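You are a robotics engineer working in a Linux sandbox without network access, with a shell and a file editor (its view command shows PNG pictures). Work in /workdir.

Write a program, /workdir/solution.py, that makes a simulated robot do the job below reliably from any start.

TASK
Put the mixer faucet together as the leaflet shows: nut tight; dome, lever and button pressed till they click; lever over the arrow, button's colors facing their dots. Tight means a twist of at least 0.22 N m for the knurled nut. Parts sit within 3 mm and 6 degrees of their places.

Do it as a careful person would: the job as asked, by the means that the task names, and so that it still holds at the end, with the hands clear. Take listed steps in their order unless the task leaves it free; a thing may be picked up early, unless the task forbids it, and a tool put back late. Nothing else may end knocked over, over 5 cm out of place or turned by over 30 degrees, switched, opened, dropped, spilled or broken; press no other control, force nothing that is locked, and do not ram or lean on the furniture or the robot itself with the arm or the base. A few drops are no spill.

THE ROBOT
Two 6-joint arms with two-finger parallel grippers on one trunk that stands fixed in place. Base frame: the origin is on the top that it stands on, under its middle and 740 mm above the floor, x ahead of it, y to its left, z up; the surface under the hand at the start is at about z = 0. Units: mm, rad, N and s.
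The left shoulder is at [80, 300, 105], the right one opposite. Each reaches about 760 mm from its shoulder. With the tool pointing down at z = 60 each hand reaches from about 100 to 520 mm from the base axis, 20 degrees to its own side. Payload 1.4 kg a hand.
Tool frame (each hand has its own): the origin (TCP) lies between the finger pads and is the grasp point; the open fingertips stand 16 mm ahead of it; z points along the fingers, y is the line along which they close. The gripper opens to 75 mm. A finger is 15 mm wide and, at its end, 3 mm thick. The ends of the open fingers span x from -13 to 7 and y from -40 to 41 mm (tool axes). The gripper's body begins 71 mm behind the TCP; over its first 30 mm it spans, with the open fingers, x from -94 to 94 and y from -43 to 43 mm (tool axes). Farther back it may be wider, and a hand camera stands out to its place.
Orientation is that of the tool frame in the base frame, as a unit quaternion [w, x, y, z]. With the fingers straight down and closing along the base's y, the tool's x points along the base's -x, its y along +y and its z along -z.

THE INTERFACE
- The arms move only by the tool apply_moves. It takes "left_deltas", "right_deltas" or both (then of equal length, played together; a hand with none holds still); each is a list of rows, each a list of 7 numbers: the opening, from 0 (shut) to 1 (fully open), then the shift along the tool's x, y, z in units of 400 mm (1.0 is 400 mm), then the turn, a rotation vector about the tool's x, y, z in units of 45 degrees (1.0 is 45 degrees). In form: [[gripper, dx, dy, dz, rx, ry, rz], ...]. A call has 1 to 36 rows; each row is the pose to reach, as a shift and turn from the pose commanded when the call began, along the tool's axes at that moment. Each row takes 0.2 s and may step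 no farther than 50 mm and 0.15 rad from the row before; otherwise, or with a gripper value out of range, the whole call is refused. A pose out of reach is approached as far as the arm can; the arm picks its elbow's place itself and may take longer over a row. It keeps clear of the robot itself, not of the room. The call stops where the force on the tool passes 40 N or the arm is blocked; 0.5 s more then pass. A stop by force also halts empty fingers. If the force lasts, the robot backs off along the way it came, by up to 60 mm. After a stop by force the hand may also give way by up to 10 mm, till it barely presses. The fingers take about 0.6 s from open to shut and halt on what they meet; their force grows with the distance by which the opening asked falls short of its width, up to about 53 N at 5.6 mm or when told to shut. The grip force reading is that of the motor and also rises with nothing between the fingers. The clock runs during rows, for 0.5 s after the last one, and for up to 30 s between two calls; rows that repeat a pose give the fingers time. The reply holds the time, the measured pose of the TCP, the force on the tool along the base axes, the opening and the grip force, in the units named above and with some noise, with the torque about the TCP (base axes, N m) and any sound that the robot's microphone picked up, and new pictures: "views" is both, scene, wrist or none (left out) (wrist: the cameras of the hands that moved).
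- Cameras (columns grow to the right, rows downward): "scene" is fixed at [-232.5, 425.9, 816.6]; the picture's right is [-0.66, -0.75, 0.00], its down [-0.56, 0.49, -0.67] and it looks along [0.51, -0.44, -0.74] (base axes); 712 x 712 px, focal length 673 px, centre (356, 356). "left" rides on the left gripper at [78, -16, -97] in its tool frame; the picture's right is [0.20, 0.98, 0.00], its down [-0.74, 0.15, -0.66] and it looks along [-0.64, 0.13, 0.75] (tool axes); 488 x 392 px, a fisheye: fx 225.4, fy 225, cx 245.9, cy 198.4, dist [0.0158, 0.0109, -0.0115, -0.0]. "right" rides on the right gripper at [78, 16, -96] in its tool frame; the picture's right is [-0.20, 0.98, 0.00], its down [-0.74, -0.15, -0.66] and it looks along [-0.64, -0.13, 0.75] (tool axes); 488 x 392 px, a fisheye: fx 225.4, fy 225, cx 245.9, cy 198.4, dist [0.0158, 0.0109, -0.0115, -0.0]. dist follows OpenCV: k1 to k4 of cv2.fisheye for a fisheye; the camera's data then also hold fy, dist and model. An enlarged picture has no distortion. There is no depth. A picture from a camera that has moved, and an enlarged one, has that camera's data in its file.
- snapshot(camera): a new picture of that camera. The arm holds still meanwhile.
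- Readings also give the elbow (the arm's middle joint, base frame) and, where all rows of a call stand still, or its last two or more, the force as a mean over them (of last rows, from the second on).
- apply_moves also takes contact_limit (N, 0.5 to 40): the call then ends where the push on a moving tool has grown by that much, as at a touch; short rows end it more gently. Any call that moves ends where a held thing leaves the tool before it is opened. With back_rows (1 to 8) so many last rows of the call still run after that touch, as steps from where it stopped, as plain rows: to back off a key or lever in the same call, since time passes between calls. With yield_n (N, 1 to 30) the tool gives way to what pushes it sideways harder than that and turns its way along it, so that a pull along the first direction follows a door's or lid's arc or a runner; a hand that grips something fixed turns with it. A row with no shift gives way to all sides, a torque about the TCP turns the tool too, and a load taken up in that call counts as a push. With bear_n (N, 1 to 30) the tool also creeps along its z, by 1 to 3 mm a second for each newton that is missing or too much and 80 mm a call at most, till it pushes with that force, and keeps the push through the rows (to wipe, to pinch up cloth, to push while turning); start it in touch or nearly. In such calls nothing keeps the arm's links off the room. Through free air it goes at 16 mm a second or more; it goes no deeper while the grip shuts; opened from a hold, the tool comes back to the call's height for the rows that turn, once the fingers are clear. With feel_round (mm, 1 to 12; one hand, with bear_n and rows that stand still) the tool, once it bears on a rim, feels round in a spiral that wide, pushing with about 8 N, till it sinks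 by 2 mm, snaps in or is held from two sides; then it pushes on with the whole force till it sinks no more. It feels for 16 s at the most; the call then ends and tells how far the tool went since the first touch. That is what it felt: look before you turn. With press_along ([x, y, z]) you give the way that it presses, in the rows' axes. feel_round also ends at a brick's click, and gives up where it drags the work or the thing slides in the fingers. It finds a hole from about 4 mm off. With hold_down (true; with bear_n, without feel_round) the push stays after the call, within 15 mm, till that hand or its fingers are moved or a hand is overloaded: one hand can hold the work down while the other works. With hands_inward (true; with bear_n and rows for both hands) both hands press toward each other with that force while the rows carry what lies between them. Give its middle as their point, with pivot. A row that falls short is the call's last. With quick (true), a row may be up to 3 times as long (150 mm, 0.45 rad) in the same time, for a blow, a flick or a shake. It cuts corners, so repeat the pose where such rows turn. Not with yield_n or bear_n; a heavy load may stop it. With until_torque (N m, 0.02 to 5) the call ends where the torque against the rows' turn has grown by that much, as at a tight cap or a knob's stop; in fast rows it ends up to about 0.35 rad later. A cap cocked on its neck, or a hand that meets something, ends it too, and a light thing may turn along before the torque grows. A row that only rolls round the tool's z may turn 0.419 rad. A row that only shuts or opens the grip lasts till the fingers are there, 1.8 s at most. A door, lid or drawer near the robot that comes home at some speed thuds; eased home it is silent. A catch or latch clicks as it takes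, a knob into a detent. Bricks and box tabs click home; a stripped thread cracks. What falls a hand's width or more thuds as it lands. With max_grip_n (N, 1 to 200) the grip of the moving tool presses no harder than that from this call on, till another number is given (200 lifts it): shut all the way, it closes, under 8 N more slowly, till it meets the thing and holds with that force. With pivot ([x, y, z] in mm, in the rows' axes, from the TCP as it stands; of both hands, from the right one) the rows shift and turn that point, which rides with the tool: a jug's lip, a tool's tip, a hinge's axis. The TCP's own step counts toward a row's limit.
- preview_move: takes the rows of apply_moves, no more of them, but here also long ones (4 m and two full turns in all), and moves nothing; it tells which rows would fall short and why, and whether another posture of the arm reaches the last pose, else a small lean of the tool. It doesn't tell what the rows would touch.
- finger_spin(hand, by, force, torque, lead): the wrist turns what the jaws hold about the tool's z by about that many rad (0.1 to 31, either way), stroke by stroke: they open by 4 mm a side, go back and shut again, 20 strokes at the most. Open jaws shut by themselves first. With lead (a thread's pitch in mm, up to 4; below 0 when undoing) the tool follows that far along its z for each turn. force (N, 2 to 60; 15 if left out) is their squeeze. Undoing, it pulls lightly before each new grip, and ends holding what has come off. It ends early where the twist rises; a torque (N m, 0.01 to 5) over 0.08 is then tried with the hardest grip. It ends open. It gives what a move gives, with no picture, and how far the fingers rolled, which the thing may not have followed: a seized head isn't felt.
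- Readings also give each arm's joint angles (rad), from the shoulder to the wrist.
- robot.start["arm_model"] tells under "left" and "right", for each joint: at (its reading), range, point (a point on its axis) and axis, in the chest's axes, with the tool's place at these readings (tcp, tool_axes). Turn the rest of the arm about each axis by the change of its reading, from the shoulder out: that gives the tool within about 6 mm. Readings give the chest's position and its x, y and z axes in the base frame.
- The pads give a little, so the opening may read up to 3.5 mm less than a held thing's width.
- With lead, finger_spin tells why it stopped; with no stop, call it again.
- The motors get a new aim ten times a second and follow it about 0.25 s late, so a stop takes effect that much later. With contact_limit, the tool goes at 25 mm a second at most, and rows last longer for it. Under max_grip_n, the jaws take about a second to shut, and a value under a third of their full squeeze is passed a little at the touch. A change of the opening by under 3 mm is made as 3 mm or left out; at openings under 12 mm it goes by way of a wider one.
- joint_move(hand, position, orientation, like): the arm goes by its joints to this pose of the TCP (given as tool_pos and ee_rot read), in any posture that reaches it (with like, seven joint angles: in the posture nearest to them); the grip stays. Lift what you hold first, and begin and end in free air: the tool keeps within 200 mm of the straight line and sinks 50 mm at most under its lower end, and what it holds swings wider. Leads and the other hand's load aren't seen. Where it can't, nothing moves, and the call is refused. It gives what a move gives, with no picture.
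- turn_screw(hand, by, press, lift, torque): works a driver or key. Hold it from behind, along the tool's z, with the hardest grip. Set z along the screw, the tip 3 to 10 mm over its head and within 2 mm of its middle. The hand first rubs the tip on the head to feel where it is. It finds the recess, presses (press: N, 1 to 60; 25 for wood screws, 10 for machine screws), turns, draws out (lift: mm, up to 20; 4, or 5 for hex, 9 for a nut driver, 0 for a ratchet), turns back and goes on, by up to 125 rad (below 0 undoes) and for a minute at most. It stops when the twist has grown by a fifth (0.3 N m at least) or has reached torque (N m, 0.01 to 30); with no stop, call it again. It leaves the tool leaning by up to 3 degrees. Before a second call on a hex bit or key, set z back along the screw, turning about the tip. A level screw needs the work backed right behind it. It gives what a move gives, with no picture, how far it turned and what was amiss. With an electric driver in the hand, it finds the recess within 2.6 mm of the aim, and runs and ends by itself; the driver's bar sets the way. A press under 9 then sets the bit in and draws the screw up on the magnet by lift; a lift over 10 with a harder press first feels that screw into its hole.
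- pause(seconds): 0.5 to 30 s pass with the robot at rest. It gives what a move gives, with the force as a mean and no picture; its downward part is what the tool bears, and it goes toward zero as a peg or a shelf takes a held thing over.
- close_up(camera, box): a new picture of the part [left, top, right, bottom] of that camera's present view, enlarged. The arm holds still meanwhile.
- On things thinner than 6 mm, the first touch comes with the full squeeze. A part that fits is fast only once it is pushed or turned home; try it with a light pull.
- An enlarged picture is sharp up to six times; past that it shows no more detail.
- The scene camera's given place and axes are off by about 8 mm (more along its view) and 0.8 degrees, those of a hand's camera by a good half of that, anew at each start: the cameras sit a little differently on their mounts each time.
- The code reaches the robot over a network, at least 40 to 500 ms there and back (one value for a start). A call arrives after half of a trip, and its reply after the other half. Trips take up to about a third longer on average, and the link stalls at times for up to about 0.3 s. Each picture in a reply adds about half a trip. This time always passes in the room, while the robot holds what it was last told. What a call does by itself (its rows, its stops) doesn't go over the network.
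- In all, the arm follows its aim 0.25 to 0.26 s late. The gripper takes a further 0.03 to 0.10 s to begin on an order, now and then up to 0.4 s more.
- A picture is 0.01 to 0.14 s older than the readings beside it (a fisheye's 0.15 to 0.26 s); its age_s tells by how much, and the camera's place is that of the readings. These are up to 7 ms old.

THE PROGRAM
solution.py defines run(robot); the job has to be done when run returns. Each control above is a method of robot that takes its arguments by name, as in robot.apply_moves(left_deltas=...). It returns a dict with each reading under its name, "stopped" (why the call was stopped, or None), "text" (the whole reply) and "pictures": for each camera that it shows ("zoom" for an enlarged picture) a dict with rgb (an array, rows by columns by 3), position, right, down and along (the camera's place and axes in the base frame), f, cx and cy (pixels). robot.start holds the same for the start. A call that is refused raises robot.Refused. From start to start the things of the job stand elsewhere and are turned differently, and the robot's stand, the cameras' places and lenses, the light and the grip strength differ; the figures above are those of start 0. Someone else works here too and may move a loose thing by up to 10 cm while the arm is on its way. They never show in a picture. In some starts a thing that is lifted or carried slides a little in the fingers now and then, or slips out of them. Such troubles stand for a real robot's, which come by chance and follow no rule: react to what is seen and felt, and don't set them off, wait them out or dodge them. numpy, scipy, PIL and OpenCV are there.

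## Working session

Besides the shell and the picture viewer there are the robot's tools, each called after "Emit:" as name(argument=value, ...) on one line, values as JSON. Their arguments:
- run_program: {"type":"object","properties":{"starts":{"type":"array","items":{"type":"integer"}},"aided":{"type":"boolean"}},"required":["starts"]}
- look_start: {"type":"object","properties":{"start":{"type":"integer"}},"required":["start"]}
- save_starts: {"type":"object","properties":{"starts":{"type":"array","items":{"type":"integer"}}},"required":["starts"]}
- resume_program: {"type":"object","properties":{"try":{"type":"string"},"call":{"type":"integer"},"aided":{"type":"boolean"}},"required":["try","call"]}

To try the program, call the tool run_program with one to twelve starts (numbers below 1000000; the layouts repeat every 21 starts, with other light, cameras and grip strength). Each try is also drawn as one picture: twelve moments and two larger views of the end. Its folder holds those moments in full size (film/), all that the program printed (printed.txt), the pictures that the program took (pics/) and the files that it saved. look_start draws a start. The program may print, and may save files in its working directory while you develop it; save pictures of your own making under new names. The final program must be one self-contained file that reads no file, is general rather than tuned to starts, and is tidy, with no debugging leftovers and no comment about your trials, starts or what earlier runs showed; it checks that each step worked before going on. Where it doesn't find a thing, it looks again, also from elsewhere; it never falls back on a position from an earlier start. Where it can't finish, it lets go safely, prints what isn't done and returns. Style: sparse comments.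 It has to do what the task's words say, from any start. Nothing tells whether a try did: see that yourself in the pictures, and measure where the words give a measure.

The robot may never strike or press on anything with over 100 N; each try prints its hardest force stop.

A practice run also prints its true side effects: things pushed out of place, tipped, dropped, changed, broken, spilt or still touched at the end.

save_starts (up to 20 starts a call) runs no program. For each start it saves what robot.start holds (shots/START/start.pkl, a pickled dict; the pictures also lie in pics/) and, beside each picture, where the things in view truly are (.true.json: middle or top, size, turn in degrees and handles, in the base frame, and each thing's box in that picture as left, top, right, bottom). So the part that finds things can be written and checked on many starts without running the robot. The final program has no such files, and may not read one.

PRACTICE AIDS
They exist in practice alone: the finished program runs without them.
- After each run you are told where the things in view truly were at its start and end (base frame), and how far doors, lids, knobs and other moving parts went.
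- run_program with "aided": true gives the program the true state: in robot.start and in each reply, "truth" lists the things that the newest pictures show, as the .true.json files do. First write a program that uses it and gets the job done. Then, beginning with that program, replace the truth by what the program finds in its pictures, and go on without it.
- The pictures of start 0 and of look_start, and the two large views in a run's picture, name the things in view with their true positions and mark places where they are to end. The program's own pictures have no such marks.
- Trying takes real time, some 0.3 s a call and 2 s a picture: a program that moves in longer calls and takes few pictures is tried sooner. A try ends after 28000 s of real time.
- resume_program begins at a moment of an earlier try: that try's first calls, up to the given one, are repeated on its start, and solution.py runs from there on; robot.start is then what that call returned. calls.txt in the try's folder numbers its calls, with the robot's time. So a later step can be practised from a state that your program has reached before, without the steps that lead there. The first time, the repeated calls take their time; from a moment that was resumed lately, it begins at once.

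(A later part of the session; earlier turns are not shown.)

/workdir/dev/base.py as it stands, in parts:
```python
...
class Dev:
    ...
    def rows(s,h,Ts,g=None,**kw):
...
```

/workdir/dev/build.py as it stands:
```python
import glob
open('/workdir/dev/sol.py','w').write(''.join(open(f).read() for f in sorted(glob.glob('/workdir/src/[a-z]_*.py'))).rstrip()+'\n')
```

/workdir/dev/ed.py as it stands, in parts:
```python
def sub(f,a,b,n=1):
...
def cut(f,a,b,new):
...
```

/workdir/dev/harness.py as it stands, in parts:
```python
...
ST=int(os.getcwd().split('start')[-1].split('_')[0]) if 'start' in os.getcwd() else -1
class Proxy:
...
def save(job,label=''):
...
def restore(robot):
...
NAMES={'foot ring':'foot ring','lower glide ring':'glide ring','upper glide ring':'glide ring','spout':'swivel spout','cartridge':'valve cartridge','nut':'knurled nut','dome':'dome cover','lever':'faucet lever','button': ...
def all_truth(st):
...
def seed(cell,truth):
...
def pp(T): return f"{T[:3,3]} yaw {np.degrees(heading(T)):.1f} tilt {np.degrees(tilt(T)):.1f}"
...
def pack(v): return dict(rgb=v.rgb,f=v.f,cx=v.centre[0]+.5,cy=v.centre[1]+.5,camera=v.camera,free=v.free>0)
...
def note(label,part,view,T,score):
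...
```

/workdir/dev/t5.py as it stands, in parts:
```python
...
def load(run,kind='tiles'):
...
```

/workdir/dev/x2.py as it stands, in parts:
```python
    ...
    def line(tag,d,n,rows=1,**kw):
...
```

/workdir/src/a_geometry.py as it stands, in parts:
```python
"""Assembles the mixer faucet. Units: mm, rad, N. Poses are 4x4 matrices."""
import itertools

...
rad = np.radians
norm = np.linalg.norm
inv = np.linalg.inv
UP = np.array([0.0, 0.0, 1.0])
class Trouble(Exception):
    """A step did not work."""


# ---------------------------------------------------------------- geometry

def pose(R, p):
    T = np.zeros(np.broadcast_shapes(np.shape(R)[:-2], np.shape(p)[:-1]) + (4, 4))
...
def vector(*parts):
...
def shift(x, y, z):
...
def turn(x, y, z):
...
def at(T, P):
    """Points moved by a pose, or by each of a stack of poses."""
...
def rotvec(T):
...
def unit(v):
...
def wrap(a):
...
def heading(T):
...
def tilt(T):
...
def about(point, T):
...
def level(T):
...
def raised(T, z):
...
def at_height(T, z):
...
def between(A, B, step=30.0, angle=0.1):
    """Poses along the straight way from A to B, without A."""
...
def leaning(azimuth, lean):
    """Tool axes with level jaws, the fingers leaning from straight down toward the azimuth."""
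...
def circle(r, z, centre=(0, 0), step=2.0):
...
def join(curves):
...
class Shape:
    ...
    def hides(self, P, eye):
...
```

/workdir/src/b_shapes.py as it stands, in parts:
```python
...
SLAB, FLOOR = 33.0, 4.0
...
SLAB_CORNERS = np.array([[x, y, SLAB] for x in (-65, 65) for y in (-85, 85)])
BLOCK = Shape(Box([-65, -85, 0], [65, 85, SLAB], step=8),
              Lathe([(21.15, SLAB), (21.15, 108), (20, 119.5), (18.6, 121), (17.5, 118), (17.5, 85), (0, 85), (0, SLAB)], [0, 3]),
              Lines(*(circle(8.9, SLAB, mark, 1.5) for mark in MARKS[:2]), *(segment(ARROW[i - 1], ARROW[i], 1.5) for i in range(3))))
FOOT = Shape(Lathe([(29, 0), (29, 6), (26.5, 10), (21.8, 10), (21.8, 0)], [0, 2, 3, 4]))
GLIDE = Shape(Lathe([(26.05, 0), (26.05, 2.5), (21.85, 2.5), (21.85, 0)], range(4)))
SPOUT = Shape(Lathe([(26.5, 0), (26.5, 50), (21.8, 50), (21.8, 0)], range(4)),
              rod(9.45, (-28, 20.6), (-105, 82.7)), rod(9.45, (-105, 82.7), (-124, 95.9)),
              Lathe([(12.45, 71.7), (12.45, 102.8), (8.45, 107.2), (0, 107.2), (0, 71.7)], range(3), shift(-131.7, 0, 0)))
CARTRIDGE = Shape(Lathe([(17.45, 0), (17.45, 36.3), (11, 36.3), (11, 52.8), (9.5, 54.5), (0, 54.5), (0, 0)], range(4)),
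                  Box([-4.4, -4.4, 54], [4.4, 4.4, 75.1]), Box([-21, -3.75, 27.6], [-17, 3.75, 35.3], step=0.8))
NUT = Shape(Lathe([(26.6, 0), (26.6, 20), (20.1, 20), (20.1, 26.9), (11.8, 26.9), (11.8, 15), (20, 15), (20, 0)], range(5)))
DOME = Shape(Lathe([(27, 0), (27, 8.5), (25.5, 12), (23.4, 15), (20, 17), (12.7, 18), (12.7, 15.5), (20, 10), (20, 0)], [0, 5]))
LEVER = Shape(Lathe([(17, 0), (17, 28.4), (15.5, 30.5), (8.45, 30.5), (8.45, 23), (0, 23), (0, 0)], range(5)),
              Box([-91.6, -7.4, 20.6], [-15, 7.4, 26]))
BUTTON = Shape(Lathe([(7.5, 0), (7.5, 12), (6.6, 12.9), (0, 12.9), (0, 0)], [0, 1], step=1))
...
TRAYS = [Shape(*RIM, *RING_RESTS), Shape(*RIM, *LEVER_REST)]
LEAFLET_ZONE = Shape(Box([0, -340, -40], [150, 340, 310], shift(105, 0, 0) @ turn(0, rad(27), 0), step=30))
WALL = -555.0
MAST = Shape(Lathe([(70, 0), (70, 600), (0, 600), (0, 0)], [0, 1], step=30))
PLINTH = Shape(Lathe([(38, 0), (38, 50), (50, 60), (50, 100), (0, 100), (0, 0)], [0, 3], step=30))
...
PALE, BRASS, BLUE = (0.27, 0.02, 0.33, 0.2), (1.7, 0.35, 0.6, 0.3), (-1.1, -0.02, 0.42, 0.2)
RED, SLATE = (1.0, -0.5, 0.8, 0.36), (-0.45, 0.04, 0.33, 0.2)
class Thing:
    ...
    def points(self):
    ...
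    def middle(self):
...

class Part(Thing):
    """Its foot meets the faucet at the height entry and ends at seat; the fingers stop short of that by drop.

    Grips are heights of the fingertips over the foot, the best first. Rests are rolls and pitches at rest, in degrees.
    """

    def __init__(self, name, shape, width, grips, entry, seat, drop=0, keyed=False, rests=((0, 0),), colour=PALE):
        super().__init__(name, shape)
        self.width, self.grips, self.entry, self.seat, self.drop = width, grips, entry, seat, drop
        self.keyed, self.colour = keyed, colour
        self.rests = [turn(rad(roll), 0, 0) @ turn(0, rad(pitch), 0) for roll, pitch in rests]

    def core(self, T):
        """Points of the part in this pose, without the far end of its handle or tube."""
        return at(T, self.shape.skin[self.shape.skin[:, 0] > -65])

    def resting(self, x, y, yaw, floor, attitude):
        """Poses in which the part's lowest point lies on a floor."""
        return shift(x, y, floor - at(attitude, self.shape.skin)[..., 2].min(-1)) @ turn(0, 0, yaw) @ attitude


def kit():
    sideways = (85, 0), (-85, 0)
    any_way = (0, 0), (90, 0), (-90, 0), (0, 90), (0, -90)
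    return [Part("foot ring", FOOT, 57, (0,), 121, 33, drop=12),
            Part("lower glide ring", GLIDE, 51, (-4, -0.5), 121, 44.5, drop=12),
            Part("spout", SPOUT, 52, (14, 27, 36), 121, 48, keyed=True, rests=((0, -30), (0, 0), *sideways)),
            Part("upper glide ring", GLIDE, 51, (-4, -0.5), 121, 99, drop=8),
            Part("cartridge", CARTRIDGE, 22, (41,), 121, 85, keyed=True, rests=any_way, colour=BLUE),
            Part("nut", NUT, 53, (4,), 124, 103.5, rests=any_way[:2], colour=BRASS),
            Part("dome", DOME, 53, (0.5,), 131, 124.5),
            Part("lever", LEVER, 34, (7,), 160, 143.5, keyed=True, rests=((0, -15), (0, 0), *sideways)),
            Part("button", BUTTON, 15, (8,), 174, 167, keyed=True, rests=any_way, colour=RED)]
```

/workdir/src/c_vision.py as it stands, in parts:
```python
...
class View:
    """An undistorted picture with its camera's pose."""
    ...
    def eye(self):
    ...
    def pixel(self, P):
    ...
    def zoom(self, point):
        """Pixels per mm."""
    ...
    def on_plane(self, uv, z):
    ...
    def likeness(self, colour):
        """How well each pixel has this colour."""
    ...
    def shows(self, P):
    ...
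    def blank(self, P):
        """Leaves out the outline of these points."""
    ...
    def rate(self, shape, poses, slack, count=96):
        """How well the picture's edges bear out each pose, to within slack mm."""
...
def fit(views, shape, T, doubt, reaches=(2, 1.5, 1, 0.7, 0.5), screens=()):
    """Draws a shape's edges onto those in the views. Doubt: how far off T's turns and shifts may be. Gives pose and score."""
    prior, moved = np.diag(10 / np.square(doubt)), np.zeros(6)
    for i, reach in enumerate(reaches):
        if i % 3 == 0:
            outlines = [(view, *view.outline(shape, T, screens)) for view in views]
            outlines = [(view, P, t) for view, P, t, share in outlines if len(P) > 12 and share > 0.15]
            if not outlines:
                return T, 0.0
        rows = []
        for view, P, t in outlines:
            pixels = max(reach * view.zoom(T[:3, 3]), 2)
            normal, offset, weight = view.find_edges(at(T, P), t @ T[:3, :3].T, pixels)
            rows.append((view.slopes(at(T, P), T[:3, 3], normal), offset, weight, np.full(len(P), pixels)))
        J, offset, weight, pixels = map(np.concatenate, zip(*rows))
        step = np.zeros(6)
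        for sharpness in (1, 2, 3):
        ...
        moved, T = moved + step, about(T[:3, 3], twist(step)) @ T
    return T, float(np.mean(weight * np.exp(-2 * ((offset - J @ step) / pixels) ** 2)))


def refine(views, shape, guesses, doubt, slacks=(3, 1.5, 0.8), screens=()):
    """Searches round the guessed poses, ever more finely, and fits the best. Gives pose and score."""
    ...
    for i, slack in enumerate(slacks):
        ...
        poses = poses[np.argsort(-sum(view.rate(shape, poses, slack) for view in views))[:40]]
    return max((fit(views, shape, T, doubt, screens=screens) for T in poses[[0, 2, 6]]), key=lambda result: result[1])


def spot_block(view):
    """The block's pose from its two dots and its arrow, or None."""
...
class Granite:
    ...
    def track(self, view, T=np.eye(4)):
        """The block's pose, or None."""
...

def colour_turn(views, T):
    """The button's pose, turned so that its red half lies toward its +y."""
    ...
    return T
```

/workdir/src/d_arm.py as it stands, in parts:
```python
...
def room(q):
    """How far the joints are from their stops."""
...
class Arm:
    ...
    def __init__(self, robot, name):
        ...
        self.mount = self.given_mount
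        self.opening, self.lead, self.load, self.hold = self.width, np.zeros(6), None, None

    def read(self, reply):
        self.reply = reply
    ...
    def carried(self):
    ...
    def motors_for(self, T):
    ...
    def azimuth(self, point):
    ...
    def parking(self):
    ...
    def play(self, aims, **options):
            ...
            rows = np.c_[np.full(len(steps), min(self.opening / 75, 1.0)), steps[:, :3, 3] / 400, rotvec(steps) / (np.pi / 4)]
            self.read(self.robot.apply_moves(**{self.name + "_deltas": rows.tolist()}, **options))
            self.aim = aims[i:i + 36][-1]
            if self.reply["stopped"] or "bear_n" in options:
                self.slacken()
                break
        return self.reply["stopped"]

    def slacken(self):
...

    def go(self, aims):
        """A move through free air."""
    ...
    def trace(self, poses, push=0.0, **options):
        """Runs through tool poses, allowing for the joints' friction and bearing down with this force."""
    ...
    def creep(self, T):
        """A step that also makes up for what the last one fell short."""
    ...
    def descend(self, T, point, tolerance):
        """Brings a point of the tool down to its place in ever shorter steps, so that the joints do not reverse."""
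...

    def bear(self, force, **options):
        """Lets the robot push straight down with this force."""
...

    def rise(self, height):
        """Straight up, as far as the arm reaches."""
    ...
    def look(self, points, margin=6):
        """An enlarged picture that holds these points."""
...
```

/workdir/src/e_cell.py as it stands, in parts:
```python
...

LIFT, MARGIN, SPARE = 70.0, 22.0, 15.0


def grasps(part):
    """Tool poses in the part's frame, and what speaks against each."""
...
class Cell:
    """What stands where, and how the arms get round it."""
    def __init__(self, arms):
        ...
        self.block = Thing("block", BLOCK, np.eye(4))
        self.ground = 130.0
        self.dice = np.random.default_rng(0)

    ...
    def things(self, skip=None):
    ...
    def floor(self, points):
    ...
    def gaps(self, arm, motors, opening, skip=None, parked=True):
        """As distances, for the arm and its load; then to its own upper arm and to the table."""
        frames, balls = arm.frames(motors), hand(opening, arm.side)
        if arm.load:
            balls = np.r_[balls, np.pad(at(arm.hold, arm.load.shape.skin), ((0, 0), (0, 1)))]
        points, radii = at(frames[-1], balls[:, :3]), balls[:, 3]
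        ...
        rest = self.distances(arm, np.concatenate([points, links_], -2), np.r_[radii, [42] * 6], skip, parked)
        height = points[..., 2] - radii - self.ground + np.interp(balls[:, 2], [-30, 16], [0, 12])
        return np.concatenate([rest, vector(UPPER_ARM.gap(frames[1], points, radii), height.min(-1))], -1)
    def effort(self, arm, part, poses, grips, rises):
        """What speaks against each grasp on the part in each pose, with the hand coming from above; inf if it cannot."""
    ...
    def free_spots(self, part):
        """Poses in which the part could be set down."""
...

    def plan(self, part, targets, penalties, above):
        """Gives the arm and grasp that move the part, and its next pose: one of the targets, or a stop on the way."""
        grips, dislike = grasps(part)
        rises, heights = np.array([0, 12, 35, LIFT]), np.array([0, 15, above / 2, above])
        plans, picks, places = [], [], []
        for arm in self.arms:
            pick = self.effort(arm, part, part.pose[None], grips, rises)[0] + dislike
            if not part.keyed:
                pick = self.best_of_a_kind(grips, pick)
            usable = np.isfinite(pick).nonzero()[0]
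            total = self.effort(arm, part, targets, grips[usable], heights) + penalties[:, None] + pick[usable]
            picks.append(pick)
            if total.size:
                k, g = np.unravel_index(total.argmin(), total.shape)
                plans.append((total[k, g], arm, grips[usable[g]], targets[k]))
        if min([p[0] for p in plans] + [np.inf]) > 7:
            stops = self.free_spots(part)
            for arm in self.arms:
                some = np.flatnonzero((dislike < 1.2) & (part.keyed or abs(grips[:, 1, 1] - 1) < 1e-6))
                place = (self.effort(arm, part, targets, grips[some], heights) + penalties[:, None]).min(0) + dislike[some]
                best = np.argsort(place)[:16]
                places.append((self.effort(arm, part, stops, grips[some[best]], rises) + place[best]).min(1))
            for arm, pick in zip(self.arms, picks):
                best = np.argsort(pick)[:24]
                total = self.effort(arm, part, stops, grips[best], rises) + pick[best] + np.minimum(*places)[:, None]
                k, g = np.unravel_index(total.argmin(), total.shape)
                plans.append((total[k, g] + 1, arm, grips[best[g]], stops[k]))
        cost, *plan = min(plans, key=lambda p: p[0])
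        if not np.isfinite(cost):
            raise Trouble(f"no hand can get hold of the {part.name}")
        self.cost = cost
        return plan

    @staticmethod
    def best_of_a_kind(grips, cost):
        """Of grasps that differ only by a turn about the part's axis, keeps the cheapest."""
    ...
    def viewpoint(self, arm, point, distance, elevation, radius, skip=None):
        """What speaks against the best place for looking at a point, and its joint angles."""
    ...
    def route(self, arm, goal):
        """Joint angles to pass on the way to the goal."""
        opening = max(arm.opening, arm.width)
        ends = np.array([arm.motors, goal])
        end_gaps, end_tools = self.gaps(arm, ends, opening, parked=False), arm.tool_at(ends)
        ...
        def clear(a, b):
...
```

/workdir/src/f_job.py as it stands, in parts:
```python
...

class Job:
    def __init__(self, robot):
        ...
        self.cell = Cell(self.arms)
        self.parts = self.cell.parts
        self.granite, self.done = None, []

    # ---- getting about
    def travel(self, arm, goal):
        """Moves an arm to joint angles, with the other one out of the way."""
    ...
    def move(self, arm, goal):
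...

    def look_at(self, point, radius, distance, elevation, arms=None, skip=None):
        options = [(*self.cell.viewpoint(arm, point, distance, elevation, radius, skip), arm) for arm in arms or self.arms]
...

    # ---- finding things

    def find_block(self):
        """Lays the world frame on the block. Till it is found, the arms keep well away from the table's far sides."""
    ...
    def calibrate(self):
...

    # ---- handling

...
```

```bash
cd /workdir/dev; cp -r ../src src_ctx5; cat > /tmp/e.py <<'E'
import sys; sys.path.insert(0,'/workdir/dev')
from ed import *
# ---- shapes
cut('src/b_shapes.py','class Part(Thing):',None,'''class Part(Thing):
    """Its foot meets the faucet at the height entry and ends at seat; the fingers let go of it higher by drop.

    Grips are heights of the fingertips over the foot, the best first. Rests are rolls and pitches at rest, in degrees.
    A picture has to bear the part out with the score clear.
    """

    def __init__(self, name, shape, width, grips, entry, seat, clear, drop=0, keyed=False, snaps=False,
                 rests=((0, 0),), colour=PALE):
        super().__init__(name, shape)
        self.width, self.grips, self.entry, self.seat, self.drop = width, grips, entry, seat, drop
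        self.clear, self.keyed, self.snaps, self.colour = clear, keyed, snaps, colour
        self.rests = [turn(rad(roll), 0, 0) @ turn(0, rad(pitch), 0) for roll, pitch in rests]
        self.last_seen = None

    def core(self, T):
        """Points of the part in this pose, without the far end of its handle or tube."""
        return at(T, self.shape.skin[self.shape.skin[:, 0] > -85])

    def resting(self, x, y, yaw, floor, attitude):
        """Poses in which the part's lowest point lies on a floor."""
        return shift(x, y, floor - at(attitude, self.shape.skin)[..., 2].min(-1)) @ turn(0, 0, yaw) @ attitude

    def lose(self):
        if self.pose is not None:
            self.last_seen, self.pose = self.middle() * [1, 1, 0], None


def kit():
    sideways = (85, 0), (-85, 0)
    any_way = (0, 0), (90, 0), (-90, 0), (0, 90), (0, -90)
    return [Part("foot ring", FOOT, 57, (0,), 121, 33, 0.72, drop=12),
            Part("lower glide ring", GLIDE, 51, (-4, -0.5), 121, 44.5, 0.76, drop=12),
            Part("spout", SPOUT, 52, (14, 27, 36), 121, 48, 0.6, keyed=True, rests=((0, -30), (0, 0), *sideways)),
            Part("upper glide ring", GLIDE, 51, (-4, -0.5), 121, 99, 0.76, drop=8),
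            Part("cartridge", CARTRIDGE, 22, (41,), 121, 85, 0.7, keyed=True, rests=any_way, colour=BLUE),
            Part("nut", NUT, 53, (4,), 124, 103.5, 0.65, drop=6, rests=any_way[:2], colour=BRASS),
            Part("dome", DOME, 53, (0.5,), 131, 124.5, 0.63, snaps=True),
            Part("lever", LEVER, 34, (7,), 160, 143.5, 0.68, keyed=True, snaps=True, rests=((0, -15), (0, 0), *sideways)),
            Part("button", BUTTON, 15, (8,), 174, 167, 0.65, keyed=True, snaps=True, rests=any_way, colour=RED)]


''')
sub('src/b_shapes.py','WALL = -555.0','WALL = -555.0\nTABLE = np.array([[-260, -550], [170, 550]])')
# ---- vision
sub('src/c_vision.py','''    return T, float(np.mean(weight * np.exp(-2 * ((offset - J @ step) / pixels) ** 2)))''','''    return T, float(np.mean(weight * np.exp(-2 * ((offset - J @ step) / pixels) ** 2)))''')
cut('src/c_vision.py','def colour_turn(',None,'''def button_turn(views, T):
    """The button's pose, turned so that its red half lies toward its +y."""
    angles = rad(np.arange(0, 360, 3))
    spots = np.concatenate([vector(r * np.cos(angles), r * np.sin(angles), 12.9) for r in (3, 4, 5)])
    for _ in range(2):
        colours = np.mean([view.colours(at(T, spots)) for view in views], 0)
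        tint = (colours[:, 0] - colours[:, 2]) / (colours[:, 0] + colours[:, 2] + 20)
        red = np.clip((tint - np.mean(np.percentile(tint, [20, 80]))) * 8, -1, 1) @ spots
        T = T @ turn(0, 0, np.arctan2(red[1], red[0]) - np.pi / 2)
    return T


def lug_turn(view, T):
    """The cartridge's pose, turned so that its white lug and its square stem fit the picture."""
    poses = T @ turn(0, 0, rad(np.arange(0, 360, 3)))
    lug = at(poses, vector(-19.5, [-2, 0, 2], 35.4))
    hidden = CARTRIDGE.hides(at(inv(T), lug[:, 1]) + 1.5 * UP, at(inv(T), view.eye))
    white = np.where(hidden, 0.4, view.share(view.likeness(PALE), lug))
    return poses[np.argmax(view.rate(CARTRIDGE, poses, 0.8) + 0.3 * white)]


def sightings(view, part, known, dice):
    """The likeliest places of a loose part in a view: for each a rating and some poses."""
    like = view.likeness(part.colour)
    scale = view.zoom(view.on_plane(np.full(2, len(like) / 2), 0))
    like *= np.clip(3.5 - 5 * cv2.blur(like, (int(90 * scale) | 1,) * 2), 0, 1)
    for thing in known:
        for uv in view.pixel(at(thing.pose, np.r_[thing.shape.skin, thing.shape.flesh])).clip(-99, 999):
            cv2.circle(like, uv.astype(int).tolist(), int(6 * scale), 0, -1)
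    uv = np.argwhere(cv2.erode(like, np.ones((3, 3))) > 0.5)[:, ::-1]
    spots = view.on_plane(uv, 20)
    uv = uv[((spots[:, :2] > TABLE[0]) & (spots[:, :2] < TABLE[1])).all(1) & (norm(spots - view.eye, axis=1) < 520)]
    if len(uv) < 10:
        return []
    n, likely = min(30000, len(uv) * (2 + 10 * part.keyed)), []
    for rest in part.rests:
        poses = part.resting(0, 0, dice.uniform(0, 2 * np.pi, n), FLOOR, rest)
        anchors = at(poses, dice.choice(part.shape.flesh, (n, 1)))[:, 0]
        poses = shift(*(view.on_plane(dice.choice(uv, n), anchors[:, 2]) - anchors).T) @ poses
        rating = view.rate(part.shape, poses, 5, 24) + 0.3 * view.share(like, at(poses, part.shape.flesh[:10]))
        likely.append(poses[np.argsort(-rating)[:500]])
    poses = np.concatenate(likely)
    share = view.share(like, at(poses, part.shape.flesh))
    rating = (view.rate(part.shape, poses, 4) + 0.3 * share) * (share > 0.12)
    middles, found = at(poses, part.shape.middle), []
    while len(found) < 3 and rating.max() > 0.4:
        rivals = rating * (norm(middles - middles[rating.argmax()], axis=1) < 25)
        found.append((rating.max(), poses[np.argsort(-rivals)[:min(12, np.count_nonzero(rivals))]]))
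        rating = rating - rivals
    return found


def spot_trays(views):
    grid = np.stack(np.meshgrid(*map(np.arange, *TABLE, (5, 5)), [FLOOR]), -1).reshape(-1, 3)
    votes = sum((view.share(view.likeness(SLATE), grid[:, None]) - 0.4) * view.shows(grid) for view in views)
    trays = []
    for side, shape in zip((1, -1), TRAYS):
        blue = grid[(votes > 0) & (side * grid[:, 1] > 0)]
        if len(blue) > 600:
            way = np.linalg.eigh(np.cov(blue[:, :2].T))[1][:, 0]
            guess = shift(*blue.mean(0)[:2], 0) @ turn(0, 0, np.arctan(way[1] / way[0]))
            T, _ = refine(views, shape, guess, [0.001, 0.001, 0.1, 12, 12, 0.2], (16, 8, 4))
            trays.append(Thing("tray", shape, T))
    return trays


''')
# ---- arm
sub('src/d_arm.py','''        self.opening, self.lead, self.load, self.hold = self.width, np.zeros(6), None, None
''','''        self.opening, self.lead, self.load, self.hold = self.width, np.zeros(6), None, None
        self.snapped = False
''')
sub('src/d_arm.py','''            if self.reply["stopped"] or "bear_n" in options:
                self.slacken()
                break
''','''            self.snapped |= any(line.startswith("heard") and ("snap" in line or "click" in line) for line in self.reply["text"].splitlines())
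            if self.load and self.width < self.load.width - 7:
                part = self.unload()
                part.lose()
                self.slacken()
                raise Trouble(f"the {part.name} slipped out")
            if self.reply["stopped"]:
                self.slacken()
                break
''')
sub('src/d_arm.py','''    def go(self, aims):''','''    def unload(self):
        part, self.load.pose, self.load = self.load, self.carried, None
        return part

    def go(self, aims):''')
cut('src/d_arm.py','    def bear(self','    def rise(','')
# ---- cell
sub('src/e_cell.py','''        self.ground = 130.0
''','')
sub('src/e_cell.py','''        if arm.load:
            balls''','''        if arm.load and arm.load is not skip:
            balls''')
sub('src/e_cell.py','''        height = points[..., 2] - radii - self.ground + np''','''        ground = FLOOR if all(part.pose is not None for part in self.parts) else UNSEEN
        height = points[..., 2] - radii - ground + np''')
sub('src/e_cell.py','LIFT, MARGIN, SPARE = 70.0, 22.0, 15.0','LIFT, MARGIN, SPARE = 70.0, 22.0, 15.0\nUNSEEN = 130.0  # how high a thing that is not yet found may stand')
cut('src/e_cell.py','    def plan(self','    @staticmethod','''    def plan(self, part, targets, penalties, above):
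        """Gives the arm and grasp that move the part, and its next pose: one of the targets, or a stop on the way."""
        grips, dislike = grasps(part)
        rises, heights = np.array([0, 12, 35, LIFT]), np.array([0, 15, above / 2, above])
        holds = [(arm, inv(arm.hold)[None], np.zeros(1)) for arm in self.arms if arm.load]
        for arm in () if holds else self.arms:
            pick = self.effort(arm, part, part.pose[None], grips, rises)[0] + dislike
            if not part.keyed:
                pick = self.best_of_a_kind(grips, pick)
            order = np.argsort(pick)[:np.isfinite(pick).sum()]
            holds += [(arm, grips[order], pick[order])] * (len(order) > 0)
        plans = [(np.inf,)]

        def consider(poses, rises, extra, count=None):
            for arm, options, pick in holds:
                total = self.effort(arm, part, poses, options[:count], rises) + pick[:count] + extra[:, None]
                k, g = np.unravel_index(total.argmin(), total.shape)
                plans.append((total[k, g], arm, options[g], poses[k]))

        consider(targets, heights, penalties)
        if min(p[0] for p in plans) > 7:
            stops, onward = self.free_spots(part), []
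            some = np.flatnonzero((dislike < 1.2) & (part.keyed or abs(grips[:, 1, 1] - 1) < 1e-6))
            for arm in self.arms:
                place = (self.effort(arm, part, targets, grips[some], heights) + penalties[:, None]).min(0) + dislike[some]
                best = np.argsort(place)[:16]
                onward.append((self.effort(arm, part, stops, grips[some[best]], rises) + place[best]).min(1))
            consider(stops, rises, np.minimum(*onward).clip(None, 30) + 1 + 4 * any(arm.load for arm in self.arms), 24)
        cost, *plan = min(plans, key=lambda p: p[0])
        if not np.isfinite(cost):
            raise Trouble(f"no hand can move the {part.name}")
        self.cost = cost
        return plan

''')
cut('src/f_job.py','    # ---- handling',None,'''    def overview(self, x, y):
        view = self.look_at(vector(x, y, 10), 160, 330, rad(62))
        view.blank(at(self.block.pose, BLOCK.skin[BLOCK.skin[:, 2] < SLAB + 1]))
        return view

    def survey(self):
        self.views = []
        for x, y in TILES:
            with contextlib.suppress(NoView):
                self.views.append(self.overview(x, y))
        self.cell.trays = spot_trays(self.views)
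        note_trays(self)

    def sightings(self, part, views):
        known = [thing for thing in self.cell.things() if thing not in self.cell.trays]
        found = [sighting for view in views for sighting in sightings(view, part, known, self.cell.dice)]
        return [poses for _, poses in sorted(found, key=lambda sighting: -sighting[0])]

    def find(self, part):
        """Looks closely wherever the wide views hint at the part; takes new ones if that fails."""
        part.lose()
        for attempt in range(4):
            if attempt or not self.views:
                self.survey()
            elif part.last_seen is not None:
                self.views = [self.overview(*part.last_seen[:2])]
            tried = []
            for poses in self.sightings(part, self.views):
                point = at(poses[0], part.shape.middle)
                if len(tried) < 4 and all(norm(point - other) > 30 for other in tried):
                    tried.append(point)
                    with contextlib.suppress(NoView):
                        if self.identify(part, point):
                            return
        raise Trouble(f"the {part.name} is not found")

    def identify(self, part, point):
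        view = self.look_at(point, norm(part.shape.half) + 25, 260, rad(65 if part.shape is CARTRIDGE else 50))
        for poses in self.sightings(part, [view])[:2]:
            T, score = self.sharpen(part, [view], poses, [0.08, 0.08, 0.1, 2.5, 2.5, 4])
            note("find", part, view, T, score)
            if score > part.clear:
                part.pose = lug_turn(view, T) if part.shape is CARTRIDGE else T
                return True
        return False

    def sharpen(self, part, views, guesses, doubt):
        """The part's pose near the guesses, and how well the views bear it out."""
        first = np.reshape(guesses, (-1, 4, 4))[0]
        screens = [thing for thing in self.cell.things(part) if norm(thing.middle() - first[:3, 3]) < 200]
        T, score = refine(views, part.shape, guesses, doubt, screens=screens)
        if part.shape is BUTTON:
            return button_turn(views, T), score
        return T if part.keyed else T @ turn(0, 0, -heading(inv(first) @ T)), score

    def sight_block(self, arm):
        """The block's pose as the arm now sees it. Follows the block if it has been moved."""
        view = arm.look(at(self.block.pose, SLAB_CORNERS), 10)
        T = self.granite.track(view, self.block.pose)
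        if T is None:
            T = spot_block(view)
            T = None if T is None else self.granite.track(view, T)
        if T is None:
            return self.block.pose
        change = level(T) @ inv(self.block.pose)
        if norm(at(change, at(self.block.pose, SLAB_CORNERS)) - at(self.block.pose, SLAB_CORNERS), axis=1).max() > 6:
            for thing in [self.block] + self.done:
                thing.pose = change @ thing.pose
            raise Trouble("the block has moved")
        return T

    def inspect(self, part):
        """Measures where a part sits on the faucet, from more sides if it is not plainly in its seat."""
        dice, views = self.cell.dice, []
        seat = at_height(self.block.pose, part.seat) @ turn(0, 0, heading(inv(self.block.pose) @ part.pose))
        lift = dice.uniform(0, max(part.pose[2, 3] - part.seat, 6) + 6, 1500) * (np.arange(1500) % 3 > 0)
        guesses = raised(seat, lift) @ turn(*(dice.normal(size=(3, 1500)) * [lift / 150, lift / 150, 0.1 + 0 * lift]))
        for elevation in rad([50, 60, 40] if part.shape is BUTTON else [32, 42, 25]):
            point = at(seat, part.shape.middle)
            arm = self.turn_to(point, norm(part.shape.half), 200, elevation, skip=part)
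            T = self.sight_block(arm)
            views.append(arm.look(np.r_[at(seat, part.shape.skin), part.points()], 12))
            views[-1].camera = self.block.pose @ inv(T) @ views[-1].camera
            T, score = self.sharpen(part, views, guesses, [0.02, 0.02, 0.05, 0.6, 0.6, 1.5])
            note("seat", part, views[-1], T, score)
            if score > 0.55 and self.seated(part, T):
                break
        part.pose = T
        if score < 0.45:
            part.lose()
            raise Trouble(f"the {part.name} is not seen on the faucet")

    def on_faucet(self, T):
        return norm((T - self.block.pose)[:2, 3]) < 12 and T[2, 3] > SLAB - 5

    def seated(self, part, T):
        return self.on_faucet(T) and T[2, 3] < part.seat + 2 + part.drop * (part.shape is NUT) and tilt(T) < rad(5)

    def askew(self, part):
        return heading(inv(self.block.pose) @ part.pose)

    # ---- handling

    def targets(self, part):
        """The poses in which a part may go on, what speaks against each, and the height from which it comes."""
        yaws = rad(range(-90, 91, 15) if part.shape is SPOUT else [0] if part.keyed else range(0, 360, 15))
        lowest = part.seat + part.drop
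        return at_height(self.block.pose, lowest) @ turn(0, 0, yaws), (yaws != 0) * (1 + abs(yaws) / 2) * part.keyed, self.top() + 20 - lowest

    def top(self):
        return max(thing.points()[:, 2].max() for thing in [self.block] + self.done if thing.shape is not SPOUT)

    def take(self, arm, part, grasp):
        """Closes the fingers on a part, looking at it again and again on the way down."""
        arm.opening = part.width + SPARE
        self.travel(arm, arm.motors_for(raised(part.pose @ grasp, LIFT)))
        for heights in ((35,), (20, 12), ()):
            view = arm.look(part.core(part.pose), 12)
            T, score = self.sharpen(part, [view], part.pose, [0.03, 0.03, 0.1, 4, 4, 2])
            note("pre", part, view, T, score)
            if score < 0.5:
                part.lose()
                raise Trouble(f"the {part.name} is no longer there")
            part.pose = T
            for height in heights:
                arm.creep(raised(T @ grasp, height))
        miss = arm.descend(T @ grasp, [0, 0, 12], 1.0)
        arm.grip(0, max_grip_n=200)
        print("  grasp miss", miss, "width", arm.width, arm.force)
        if abs(arm.width - part.width) > 4:
            part.lose()
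            raise Trouble(f"the fingers missed the {part.name}")
        arm.load, arm.hold, arm.snapped = part, inv(arm.tool) @ T, False

    def release(self, arm):
        arm.unload()
        self.withdraw(arm)

    def withdraw(self, arm):
        """Lifts a hand, with its load or with open fingers, clear of what lies under it."""
        if not arm.load and arm.opening == 0:
            arm.grip(arm.width + 12)
        low = (arm.carried if arm.load else arm.tool @ shift(0, 0, 16))[:3, 3]
        near = norm((low - self.block.pose[:3, 3])[:2]) < 60
        height = (self.top() + 25 if near else LIFT + 15) - low[2]
        arm.rise(max(height, 25 if near else 0))

    def check_hold(self, arm):
        """Measures how the part lies in the fingers, and gives how far it has moved there."""
        part, guess = arm.load, arm.carried
        view = arm.look(part.core(guess), 16)
        T, score = self.sharpen(part, [view], guess, [0.04] * 3 + [1.2] * 3)
        x, z, pitch, yaw = (self.cell.dice.normal(size=(2500, 4)) * [6, 6, 0.15, 0.25 * part.keyed]).T
        slips = arm.tool @ shift(x, 0, z) @ about([0, 0, 10], turn(0, pitch, 0)) @ arm.hold @ turn(0, 0, yaw)
        slipped, better = self.sharpen(part, [view], slips, [0.04, 0.04, 0.08, 1.5, 1.5, 1.5])
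        print("   slip", round(better, 2), round(score, 2), (inv(T) @ slipped)[:3, 3], np.degrees(rotvec(inv(T) @ slipped)))
        if better > score + 0.05:
            T, score = slipped, better
        note("hand", part, view, T, score)
        print("   moved in hand", (inv(guess) @ T)[:3, 3], np.degrees(rotvec(inv(guess) @ T)))
        arm.hold = inv(arm.tool) @ T
        return norm(at(T, part.shape.skin) - at(guess, part.shape.skin), axis=1).max()

    def move_part(self, part):
        """Takes a part to the faucet, or to a stop on the way."""
        targets, penalties, above = self.targets(part)
        arm, grasp, goal = self.cell.plan(part, targets, penalties, above)
        print(part.name, arm.name, round(self.cell.cost, 1), pp(goal), "lean", np.degrees(np.arcsin(-grasp[2, 0])).round())
        if not arm.load:
            self.take(arm, part, grasp)
            self.withdraw(arm)
        self.travel(arm, arm.motors_for(raised(goal, above if self.on_faucet(goal) else LIFT) @ inv(arm.hold)))
        if self.check_hold(arm) > 8:
            return
        if self.on_faucet(goal):
            checkpoint(self, "hover " + part.name)
            self.insert(arm, goal)
        else:
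            arm.descend(goal @ inv(arm.hold), arm.hold[:3, 3], 1.5)
            self.release(arm)

    def insert(self, arm, goal):
        part = arm.load
        mouth = vector(0, 0, part.entry)
        arm.descend(at_height(goal, part.entry + 12) @ inv(arm.hold), arm.hold[:3, 3], 1.5)
        off = at(self.sight_block(arm), mouth) - at(self.block.pose, mouth)
        print("  trim", off)
        goal = shift(*off[:2], 0) @ goal
        self.check_hold(arm)
        miss = arm.descend(at_height(goal, part.entry + 3) @ inv(arm.hold), arm.hold[:3, 3], 0.5)
        print("  settle", miss, pp(arm.carried))
        self.slide(arm, goal, goal[2, 3] + 2 * part.snaps)
        if part.snaps:
            self.press(arm)
        self.release(arm)

    def slide(self, arm, goal, depth):
        """Lowers the held part over the goal till its foot is at this depth, wiggling it where it catches."""
        step = 6.0
        while arm.carried[2, 3] > depth + 2:
            before, lead = arm.carried[2, 3], arm.lead
            aim = max(before - step, depth - 1)
            arm.creep(at_height(goal, np.linspace(before, aim, 4)[1:]) @ inv(arm.hold))
            print("    slide", round(aim, 1), pp(arm.carried), arm.force)
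            if arm.carried[2, 3] < before - 0.4 * (before - aim):
                step = min(step + 3, 15)
            elif arm.carried[2, 3] < depth + (2 if arm.load.snaps else 4):
                break
            else:
                arm.lead, step = lead, 6.0
                self.wiggle(arm, goal)

    def wiggle(self, arm, goal):
        """Rubs the held part to and fro in a star under a light push, till it sinks."""
        top, lag, bias = arm.carried[2, 3], 6.0, np.zeros(2)
        for k in range(32):
            here = (arm.carried - goal)[:2, 3]
            spot = min(2 + 0.15 * k, 5) * np.array([np.cos(2.7 * k), np.sin(2.7 * k)])
            way = unit(spot - here)
            aims = np.linspace(here + 0.7 * lag * way, spot + lag * way, 4) + bias
            rocking = np.linspace(0, (-1) ** k * min(0.03 + 0.008 * k, 0.2), 4) * (arm.load.shape in (CARTRIDGE, LEVER))
            arm.trace(shift(*aims.T, 0) @ at_height(goal, top) @ turn(0, 0, rocking) @ inv(arm.hold), 2 + k / 16)
            print("    wiggle", k, spot, round(lag, 1), bias, pp(arm.carried), arm.force)
            if arm.carried[2, 3] < top - 2.5:
                return
            short = spot - (arm.carried - goal)[:2, 3]
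            lag, bias = np.clip(lag + 0.6 * short @ way, 1, 14), np.clip(bias + 0.3 * short, -6, 6)
        raise Trouble(f"the {arm.load.name} does not go on")

    def press(self, arm):
        """Pushes the held part ever harder till it clicks."""
        T = arm.tool
        for force in (6, 12, 17, 21, 24, 27, 30, 33, 36):
            if arm.snapped or arm.trace(T, force):
                break
            print("  push", force, pp(arm.carried), arm.force)
        arm.trace(T)
        if not arm.snapped:
            raise Trouble(f"the {arm.load.name} does not click")

    def swivel(self, part):
        """Turns the spout or the lever on the faucet till it points over the arrow."""
        grips, dislike = grasps(part)
        for share in (1, 0.5, 0.25):
            arc = turn(0, 0, np.linspace(0, -share * self.askew(part), 7))
            costs = [self.cell.effort(arm, part, part.pose @ arc, grips, np.array([0, 35, LIFT])).max(0) + dislike for arm in self.arms]
            if np.isfinite(costs).any():
                break
        else:
            raise Trouble(f"no hand can turn the {part.name}")
        index, grip = np.unravel_index(np.argmin(costs), np.shape(costs))
        arm = self.arms[index]
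        self.take(arm, part, grips[grip])
        arc = arm.carried @ turn(0, 0, np.linspace(0, -share * self.askew(part), 12)) @ inv(arm.hold)
        arm.creep(arc)
        arm.creep(arc[-1])
        self.release(arm)

    def strokes(self, nut):
        """The arm and the longest clockwise sweep of its tool round the nut."""
        sweeps = []
        for arm, lean in itertools.product(self.arms, rad([15, 22, 29])):
            azimuths = arm.azimuth(nut.pose[:3, 3]) + rad(np.arange(80, -81, -8))
            tools = (shift(*self.block.pose[:2, 3], 0) @ turn(0, 0, azimuths) @ shift(8 * lean - 6.5, 0, nut.pose[2, 3] + 5)
                     @ leaning(0, lean) @ shift(-6, 0, -16))
            motors = arm.motors_for(raised(tools[:, None], np.array([-6, 10, 50])))
            free = room(motors).min(1) > 0.08
            free[free] = self.cell.gaps(arm, motors[free], 75, nut).min((1, 2)) > 3
            sweeps += [(arm, tools[list(run)]) for ok, run in itertools.groupby(range(len(free)), lambda i: free[i]) if ok]
        if not sweeps:
            raise Trouble("no hand can turn the nut")
        return max(sweeps, key=lambda sweep: len(sweep[1]))

    def tighten(self, nut):
        """Screws the nut down, stroke by stroke, till a fresh grip turns it no farther."""
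        arm, sweep = self.strokes(nut)
        arm.opening, tight = 75, False
        self.travel(arm, arm.motors_for(raised(sweep[0], 50)))
        for _ in range(300 // len(sweep)):
            arm.descend(sweep[0], [0, 0, 12], 1.5)
            arm.grip(0, max_grip_n=14)
            if abs(arm.width - nut.width) > 4:
                raise Trouble("the fingers missed the nut")
            start = heading(arm.tool)
            stop = arm.trace(between(sweep[0], sweep[3], angle=0.02) if tight else sweep[1:], 3, until_torque=TWIST)
            turned = (start - heading(arm.tool) + 0.3) % (2 * np.pi) - 0.3
            print("  stroke", np.degrees(turned).round(1), stop, arm.reply[arm.name + "_wrist_torque"], arm.width)
            arm.grip(75)
            if stop and tight:
                return self.withdraw(arm)
            tight = bool(stop)
            sweep = raised(sweep, -PITCH * turned / (2 * np.pi))
            arm.trace(sweep[int(max(turned, 0) / rad(8))::-1])
        raise Trouble("the nut does not get tight")

    # ---- the whole

    def advance(self, part):
        """Takes the next step toward a part's being mounted, and gives whether it is."""
        if part.pose is None:
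            self.find(part)
        if any(arm.load for arm in self.arms) or not self.on_faucet(part.pose):
            self.move_part(part)
            return False
        self.inspect(part)
        if not self.seated(part, part.pose):
            self.move_part(part)
        elif part.shape in (SPOUT, LEVER) and abs(self.askew(part)) > rad(3):
            self.swivel(part)
        elif part.shape is NUT and not self.tight:
            self.tighten(part)
            self.tight = True
        else:
            return True
        return False

    def mount(self, part):
        for _ in range(14):
            try:
                if self.advance(part):
                    return
            except Trouble as trouble:
                print(trouble)
                for arm in self.arms:
                    self.withdraw(arm)
        raise Trouble(f"the {part.name} is not in its place")

    def assemble(self):
        self.find_block()
        self.calibrate()
        for part in self.parts:
            self.find(part)
        for part in self.parts:
            self.mount(part)
            self.done.append(part)
''')
sub('src/f_job.py','''        self.parts = self.cell.parts
        self.granite, self.done = None, []
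''','''        self.parts, self.block = self.cell.parts, self.cell.block
        self.granite, self.views, self.done, self.tight = None, [], [], False
''')
cut('src/f_job.py','    def look_at(','    # ---- finding','''    def turn_to(self, point, radius, distance, elevation, arms=None, skip=None):
        """Brings the camera that is best placed to bear on a point, and gives its arm."""
        options = [(*self.cell.viewpoint(arm, point, distance, elevation, radius, skip), arm) for arm in arms or self.arms]
        cost, motors, arm = min(options, key=lambda option: option[0])
        if not np.isfinite(cost):
            raise NoView("no camera gets a view")
        self.travel(arm, motors)
        return arm

    def look_at(self, point, radius, *where):
        return self.turn_to(point, radius, *where).look(point + radius * np.r_[np.eye(3), -np.eye(3)])

''')
sub('src/f_job.py','class Job:','''TILES = [(30, -400), (-140, -400), (-140, -210), (30, -210), (-140, 0), (30, 210), (-140, 210), (-140, 400), (30, 400)]
TWIST, PITCH = 0.4, 2.0


class Job:''')
sub('src/a_geometry.py','''    """A step did not work."""
''','''    """A step did not work."""


class NoView(Trouble):
    """No camera can be brought to see a place."""
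''')
sub('src/a_geometry.py','import itertools','import contextlib\nimport itertools')
sub('src/c_vision.py','''    return max((fit(views, shape, T, doubt, screens=screens) for T in poses[[0, 2, 6]]), key=lambda result: result[1])''','''    return max((fit(views, shape, T, doubt, screens=screens) for T in poses[[0, 2, 6]]), key=lambda result: result[1])''')
E
python3 /tmp/e.py; python3 build.py; python3 -c "import sol"
```

```text
(no output)
```

```bash
cd /workdir/dev; cat > /tmp/e.py <<'E'
import sys; sys.path.insert(0,'/workdir/dev')
from ed import *
sub('src/b_shapes.py','        self.last_seen = None\n','        self.last_seen, self.loose = None, snaps or shape is NUT\n')
sub('src/f_job.py','''self.granite, self.views, self.done, self.tight = None, [], [], False''','self.granite, self.views, self.done = None, [], []')
sub('src/f_job.py','''            note("find", part, view, T, score)
''','''            score = (score + view.rate(part.shape, T[None], 1.2)[0]) / 2
            note("find", part, view, T, score)
''')
sub('src/f_job.py','''            if score > 0.55 and self.seated(part, T):
                break
        part.pose = T
        if score < 0.45:
            part.lose()
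            raise Trouble(f"the {part.name} is not seen on the faucet")
''','''            if score > 0.55 and self.seated(part, T):
                break
        if score < 0.45:
            if part not in self.done:
                part.lose()
            raise Trouble(f"the {part.name} is not seen on the faucet")
        part.pose = T
''')
sub('src/f_job.py','part.drop * (part.shape is NUT) and','part.drop * part.loose and')
sub('src/f_job.py','''        arm.rise(max(height, 25 if near else 0))''','''        if height > 5:
            arm.rise(height)''')
sub('src/f_job.py','''            raise Trouble(f"the {arm.load.name} does not click")
''','''            raise Trouble(f"the {arm.load.name} does not click")
        arm.load.loose = False
''')
sub('src/f_job.py','''            if stop and tight:
                return self.withdraw(arm)''','''            if stop and tight:
                nut.loose = False
                return self.withdraw(arm)''')
sub('src/f_job.py','''        if not sweeps:
            raise Trouble("no hand can turn the nut")
        return max(sweeps, key=lambda sweep: len(sweep[1]))''','''        arm, sweep = max(sweeps + [(None, [])], key=lambda option: len(option[1]))
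        if len(sweep) < 5:
            raise Trouble("no hand can turn the nut")
        return arm, sweep''')
cut('src/f_job.py','    def advance(',None,'''    def advance(self, part):
        """Takes the next step toward a part's being mounted, and gives whether it is."""
        for arm in self.arms:
            self.withdraw(arm)
        if part.pose is None:
            self.find(part)
        if any(arm.load for arm in self.arms) or not self.on_faucet(part.pose):
            self.move_part(part)
            return False
        self.inspect(part)
        seated = part in self.done or self.seated(part, part.pose)
        if part.shape is NUT and part.pose[2, 3] < part.seat + part.drop + 3 and (part.loose or not seated):
            self.tighten(part)
        elif part.loose or not seated:
            self.move_part(part)
        elif part.keyed and part.shape is not CARTRIDGE and abs(self.askew(part)) > rad(3.5):
            self.swivel(part)
        else:
            return True
        return False

    def mount(self, part):
        for _ in range(14):
            try:
                if self.advance(part):
                    return
            except Trouble as trouble:
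                print(f"{part.name}: {trouble}")
        raise Trouble(f"the {part.name} is not in its place")

    def assemble(self):
        self.find_block()
        self.calibrate()
        checkpoint(self, "calibrated")
        for part in self.parts:
            self.find(part)
        checkpoint(self, "found")
        for part in self.parts:
            self.mount(part)
            self.done.append(part)
            checkpoint(self, "done " + part.name)
        for part in self.parts:
            if part.shape in (SPOUT, LEVER):
                self.mount(part)

    def retire(self):
        """Sets down whatever a hand still holds and parks both arms."""
        for arm in self.arms:
            with contextlib.suppress(Trouble):
                self.withdraw(arm)
                if arm.load:
                    self.put_aside(arm)
        for arm in self.arms:
            with contextlib.suppress(Trouble):
                self.move(arm, arm.parking())

    def put_aside(self, arm):
        spots = self.cell.free_spots(arm.load)
        cost = self.cell.effort(arm, arm.load, spots, inv(arm.hold)[None], np.array([0, 35, LIFT]))[:, 0]
        if np.isfinite(cost).any():
            self.travel(arm, arm.motors_for(raised(spots[cost.argmin()], LIFT) @ inv(arm.hold)))
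            self.set_down(arm, spots[cost.argmin()])


def run(robot):
    job = Job(robot)
    try:
        job.assemble()
        print("The faucet is assembled.")
    except Trouble as trouble:
        print(f"Stopped: {trouble}. Not mounted:", ", ".join(p.name for p in job.parts if p not in job.done) or "none")
    job.retire()
''')
sub('src/f_job.py','''            arm.descend(goal @ inv(arm.hold), arm.hold[:3, 3], 1.5)
            self.release(arm)
''','''            self.set_down(arm, goal)

    def set_down(self, arm, goal):
        arm.descend(goal @ inv(arm.hold), arm.hold[:3, 3], 1.5)
        self.release(arm)
''')
sub('src/d_arm.py','''            self.read(self.robot.apply_moves(**{self.name + "_deltas": rows.tolist()}, **options))
''','''            try:
                self.read(self.robot.apply_moves(**{self.name + "_deltas": rows.tolist()}, **options))
            except self.robot.Refused as refusal:
                raise Trouble(f"the {self.name} arm refused a move: {refusal}") from refusal
''')
sub('src/e_cell.py','''        opening = max(arm.opening, arm.width)
''','''        if room(goal) < 0:
            raise Trouble(f"out of the {arm.name} arm's reach")
        opening = max(arm.opening, arm.width)
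''')
E
python3 /tmp/e.py; python3 build.py
cat >> harness.py <<'E'
STATE=('last_seen','loose')
View.__getstate__=lambda s:{k:({} if k=='edge_maps' else v) for k,v in vars(s).items()}
def note_trays(job):
    c=Cell(job.arms)
    try: seed(c,all_truth(ST))
    except Exception: pass
    for t in job.cell.trays: print('  tray',pp(t.pose),[pp(u.pose) for u in c.trays if u.shape is t.shape][:1])
    pickle.dump([(pack(v),None) for v in job.views],open('tiles.pkl','wb'))
def checkpoint(job,label):
    if label=='found':
        c=Cell(job.arms)
        try:
            seed(c,all_truth(ST))
            for p in job.parts:
                q=min([q for q in c.parts if q.shape is p.shape and q.pose is not None],key=lambda q:norm(q.middle()-p.middle()))
                print(f'  err {p.name:17}',p.middle()-q.middle(),'yaw',np.degrees(wrap(heading(p.pose)-heading(q.pose))).round()*p.keyed,'tilt',np.degrees(tilt(p.pose)).round(),np.degrees(tilt(q.pose)).round())
        except Exception as e: print('no truth',e)
    if label.startswith('done') and job.robot.truth: print('  truth',[(t['name'][-8:],t['centre'],t['yaw'],t['tilt']) for t in job.robot.truth if t['name'] in (NAMES[job.done[-1].name],'faucet block')])
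    save(job,label)
sol.note_trays=note_trays; sol.checkpoint=checkpoint
E
cat > full.py <<'E'
from harness import *
def run(robot):
    robot=Proxy(robot); job=restore(robot)
    if not job: sol.run(robot); print('END',robot.t,time.time()-robot.t0); return
    job.block=job.cell.block; job.views=getattr(job,'views',[])
    try:
        for p in job.parts:
            if p.pose is None and p.last_seen is None: job.find(p)
        for p in job.parts[len(job.done):]:
            job.mount(p); job.done.append(p); checkpoint(job,'done '+p.name)
        for p in job.parts:
            if p.shape in (SPOUT,LEVER): job.mount(p)
        print('The faucet is assembled.')
    except Trouble as e: print('Stopped',e)
    job.retire()
E
echo "import sys; sys.path.insert(0,'/workdir/dev'); from full import run" > ../solution.py
cat > t6.py <<'E'
from harness import *
from t5 import load
for run in sys.argv[1:]:
    job,views,_=load(run); t=time.time(); tr=spot_trays(views); print(run,round(time.time()-t))
    for a in tr: print('  ',pp(a.pose),[pp(u.pose) for u in job.cell.trays if u.shape is a.shape][:1])
    if not os.path.exists(f'/workdir/runs/{run}/close.pkl'): continue
    _,views,names=load(run,'close'); p=job.parts[4]; v=views[names.index(p.name)]; true=p.pose; p.pose=None
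    T,s=job.sharpen(p,[v],job.sightings(p,[v])[0],[.08,.08,.1,2.5,2.5,4]); T=lug_turn(v,T); print('   lug',pp(T),pp(true))
E
python3 t6.py 029_start2 029_start6 029_start14 029_start19 028_start8 028_start11; grep CKPT ../runs/025_start0/log.txt
```

```text
029_start2 15
   [ 16.85 330.28   0.16] yaw 2.9 tilt 0.0 ['[ 18. 330.   0.] yaw 2.0 tilt 0.0']
   [  -2.12 -271.3     0.15] yaw -1.6 tilt 0.1 ['[   0. -271.    0.] yaw -2.0 tilt 0.0']
   lug [  23.8  -159.24    4.34] yaw -121.3 tilt 0.9 [  22.93 -161.42    4.45] yaw -127.0 tilt 0.0
029_start6 14
   [ 20.02 309.03   0.27] yaw 0.7 tilt 0.0 ['[ 20. 309.   0.] yaw 0.0 tilt 0.0']
   [  19.23 -291.73    0.2 ] yaw 3.4 tilt 0.1 ['[  17. -289.    0.] yaw 3.0 tilt 0.0']
   lug [   1.88 -209.61    3.29] yaw -108.3 tilt 0.7 [   0.51 -210.71    4.45] yaw -106.0 tilt 0.0
029_start14 14
   [  9.69 309.2    0.06] yaw 16.8 tilt 0.1 ['[ 10. 311.   0.] yaw 17.0 tilt 0.0']
   [  14.39 -295.29    0.21] yaw -3.1 tilt 0.1 ['[  13. -295.    0.] yaw -3.0 tilt 0.0']
   lug [  -1.95 -247.51    3.88] yaw 172.4 tilt 1.0 [  -2.77 -247.88    4.45] yaw 176.0 tilt 0.0
029_start19 14
   [ 10.61 295.93   0.06] yaw 1.6 tilt 0.1 ['[ 11. 296.   0.] yaw 2.0 tilt 0.0']
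   [  20.09 -261.7     0.05] yaw -4.3 tilt 0.0 ['[  21. -259.    0.] yaw -4.0 tilt 0.0']
   lug [  23.44 -180.62    3.16] yaw 14.1 tilt 0.7 [  22.73 -181.6     4.45] yaw 13.0 tilt 0.0
028_start8 24
   [ 18.26 305.54  -0.19] yaw -4.0 tilt 0.0 ['[ 18. 306.   0.] yaw -4.0 tilt 0.0']
   [  12.98 -302.43    0.1 ] yaw 1.6 tilt 0.1 ['[  12. -304.    0.] yaw 2.0 tilt 0.0']
028_start11 27
   [ 10.86 260.09  -0.44] yaw 1.1 tilt 0.1 ['[ 10. 261.   0.] yaw 1.0 tilt 0.0']
   [  18.38 -332.72   -0.07] yaw -3.7 tilt 0.0 ['[  17. -333.    0.] yaw -4.0 tilt 0.0']
== CKPT call 339 t=637.0 real=24 wait=20 pics=5 hover dome
== CKPT call 355 t=687.7 real=92 wait=88 pics=5 slid dome
== CKPT call 367 t=702.5 real=113 wait=107 pics=6 done dome
== CKPT call 405 t=776.4 real=170 wait=154 pics=15 hover lever
== CKPT call 415 t=787.2 real=179 wait=164 pics=15 slid lever
== CKPT call 427 t=803.5 real=202 wait=186 pics=16 done lever
```

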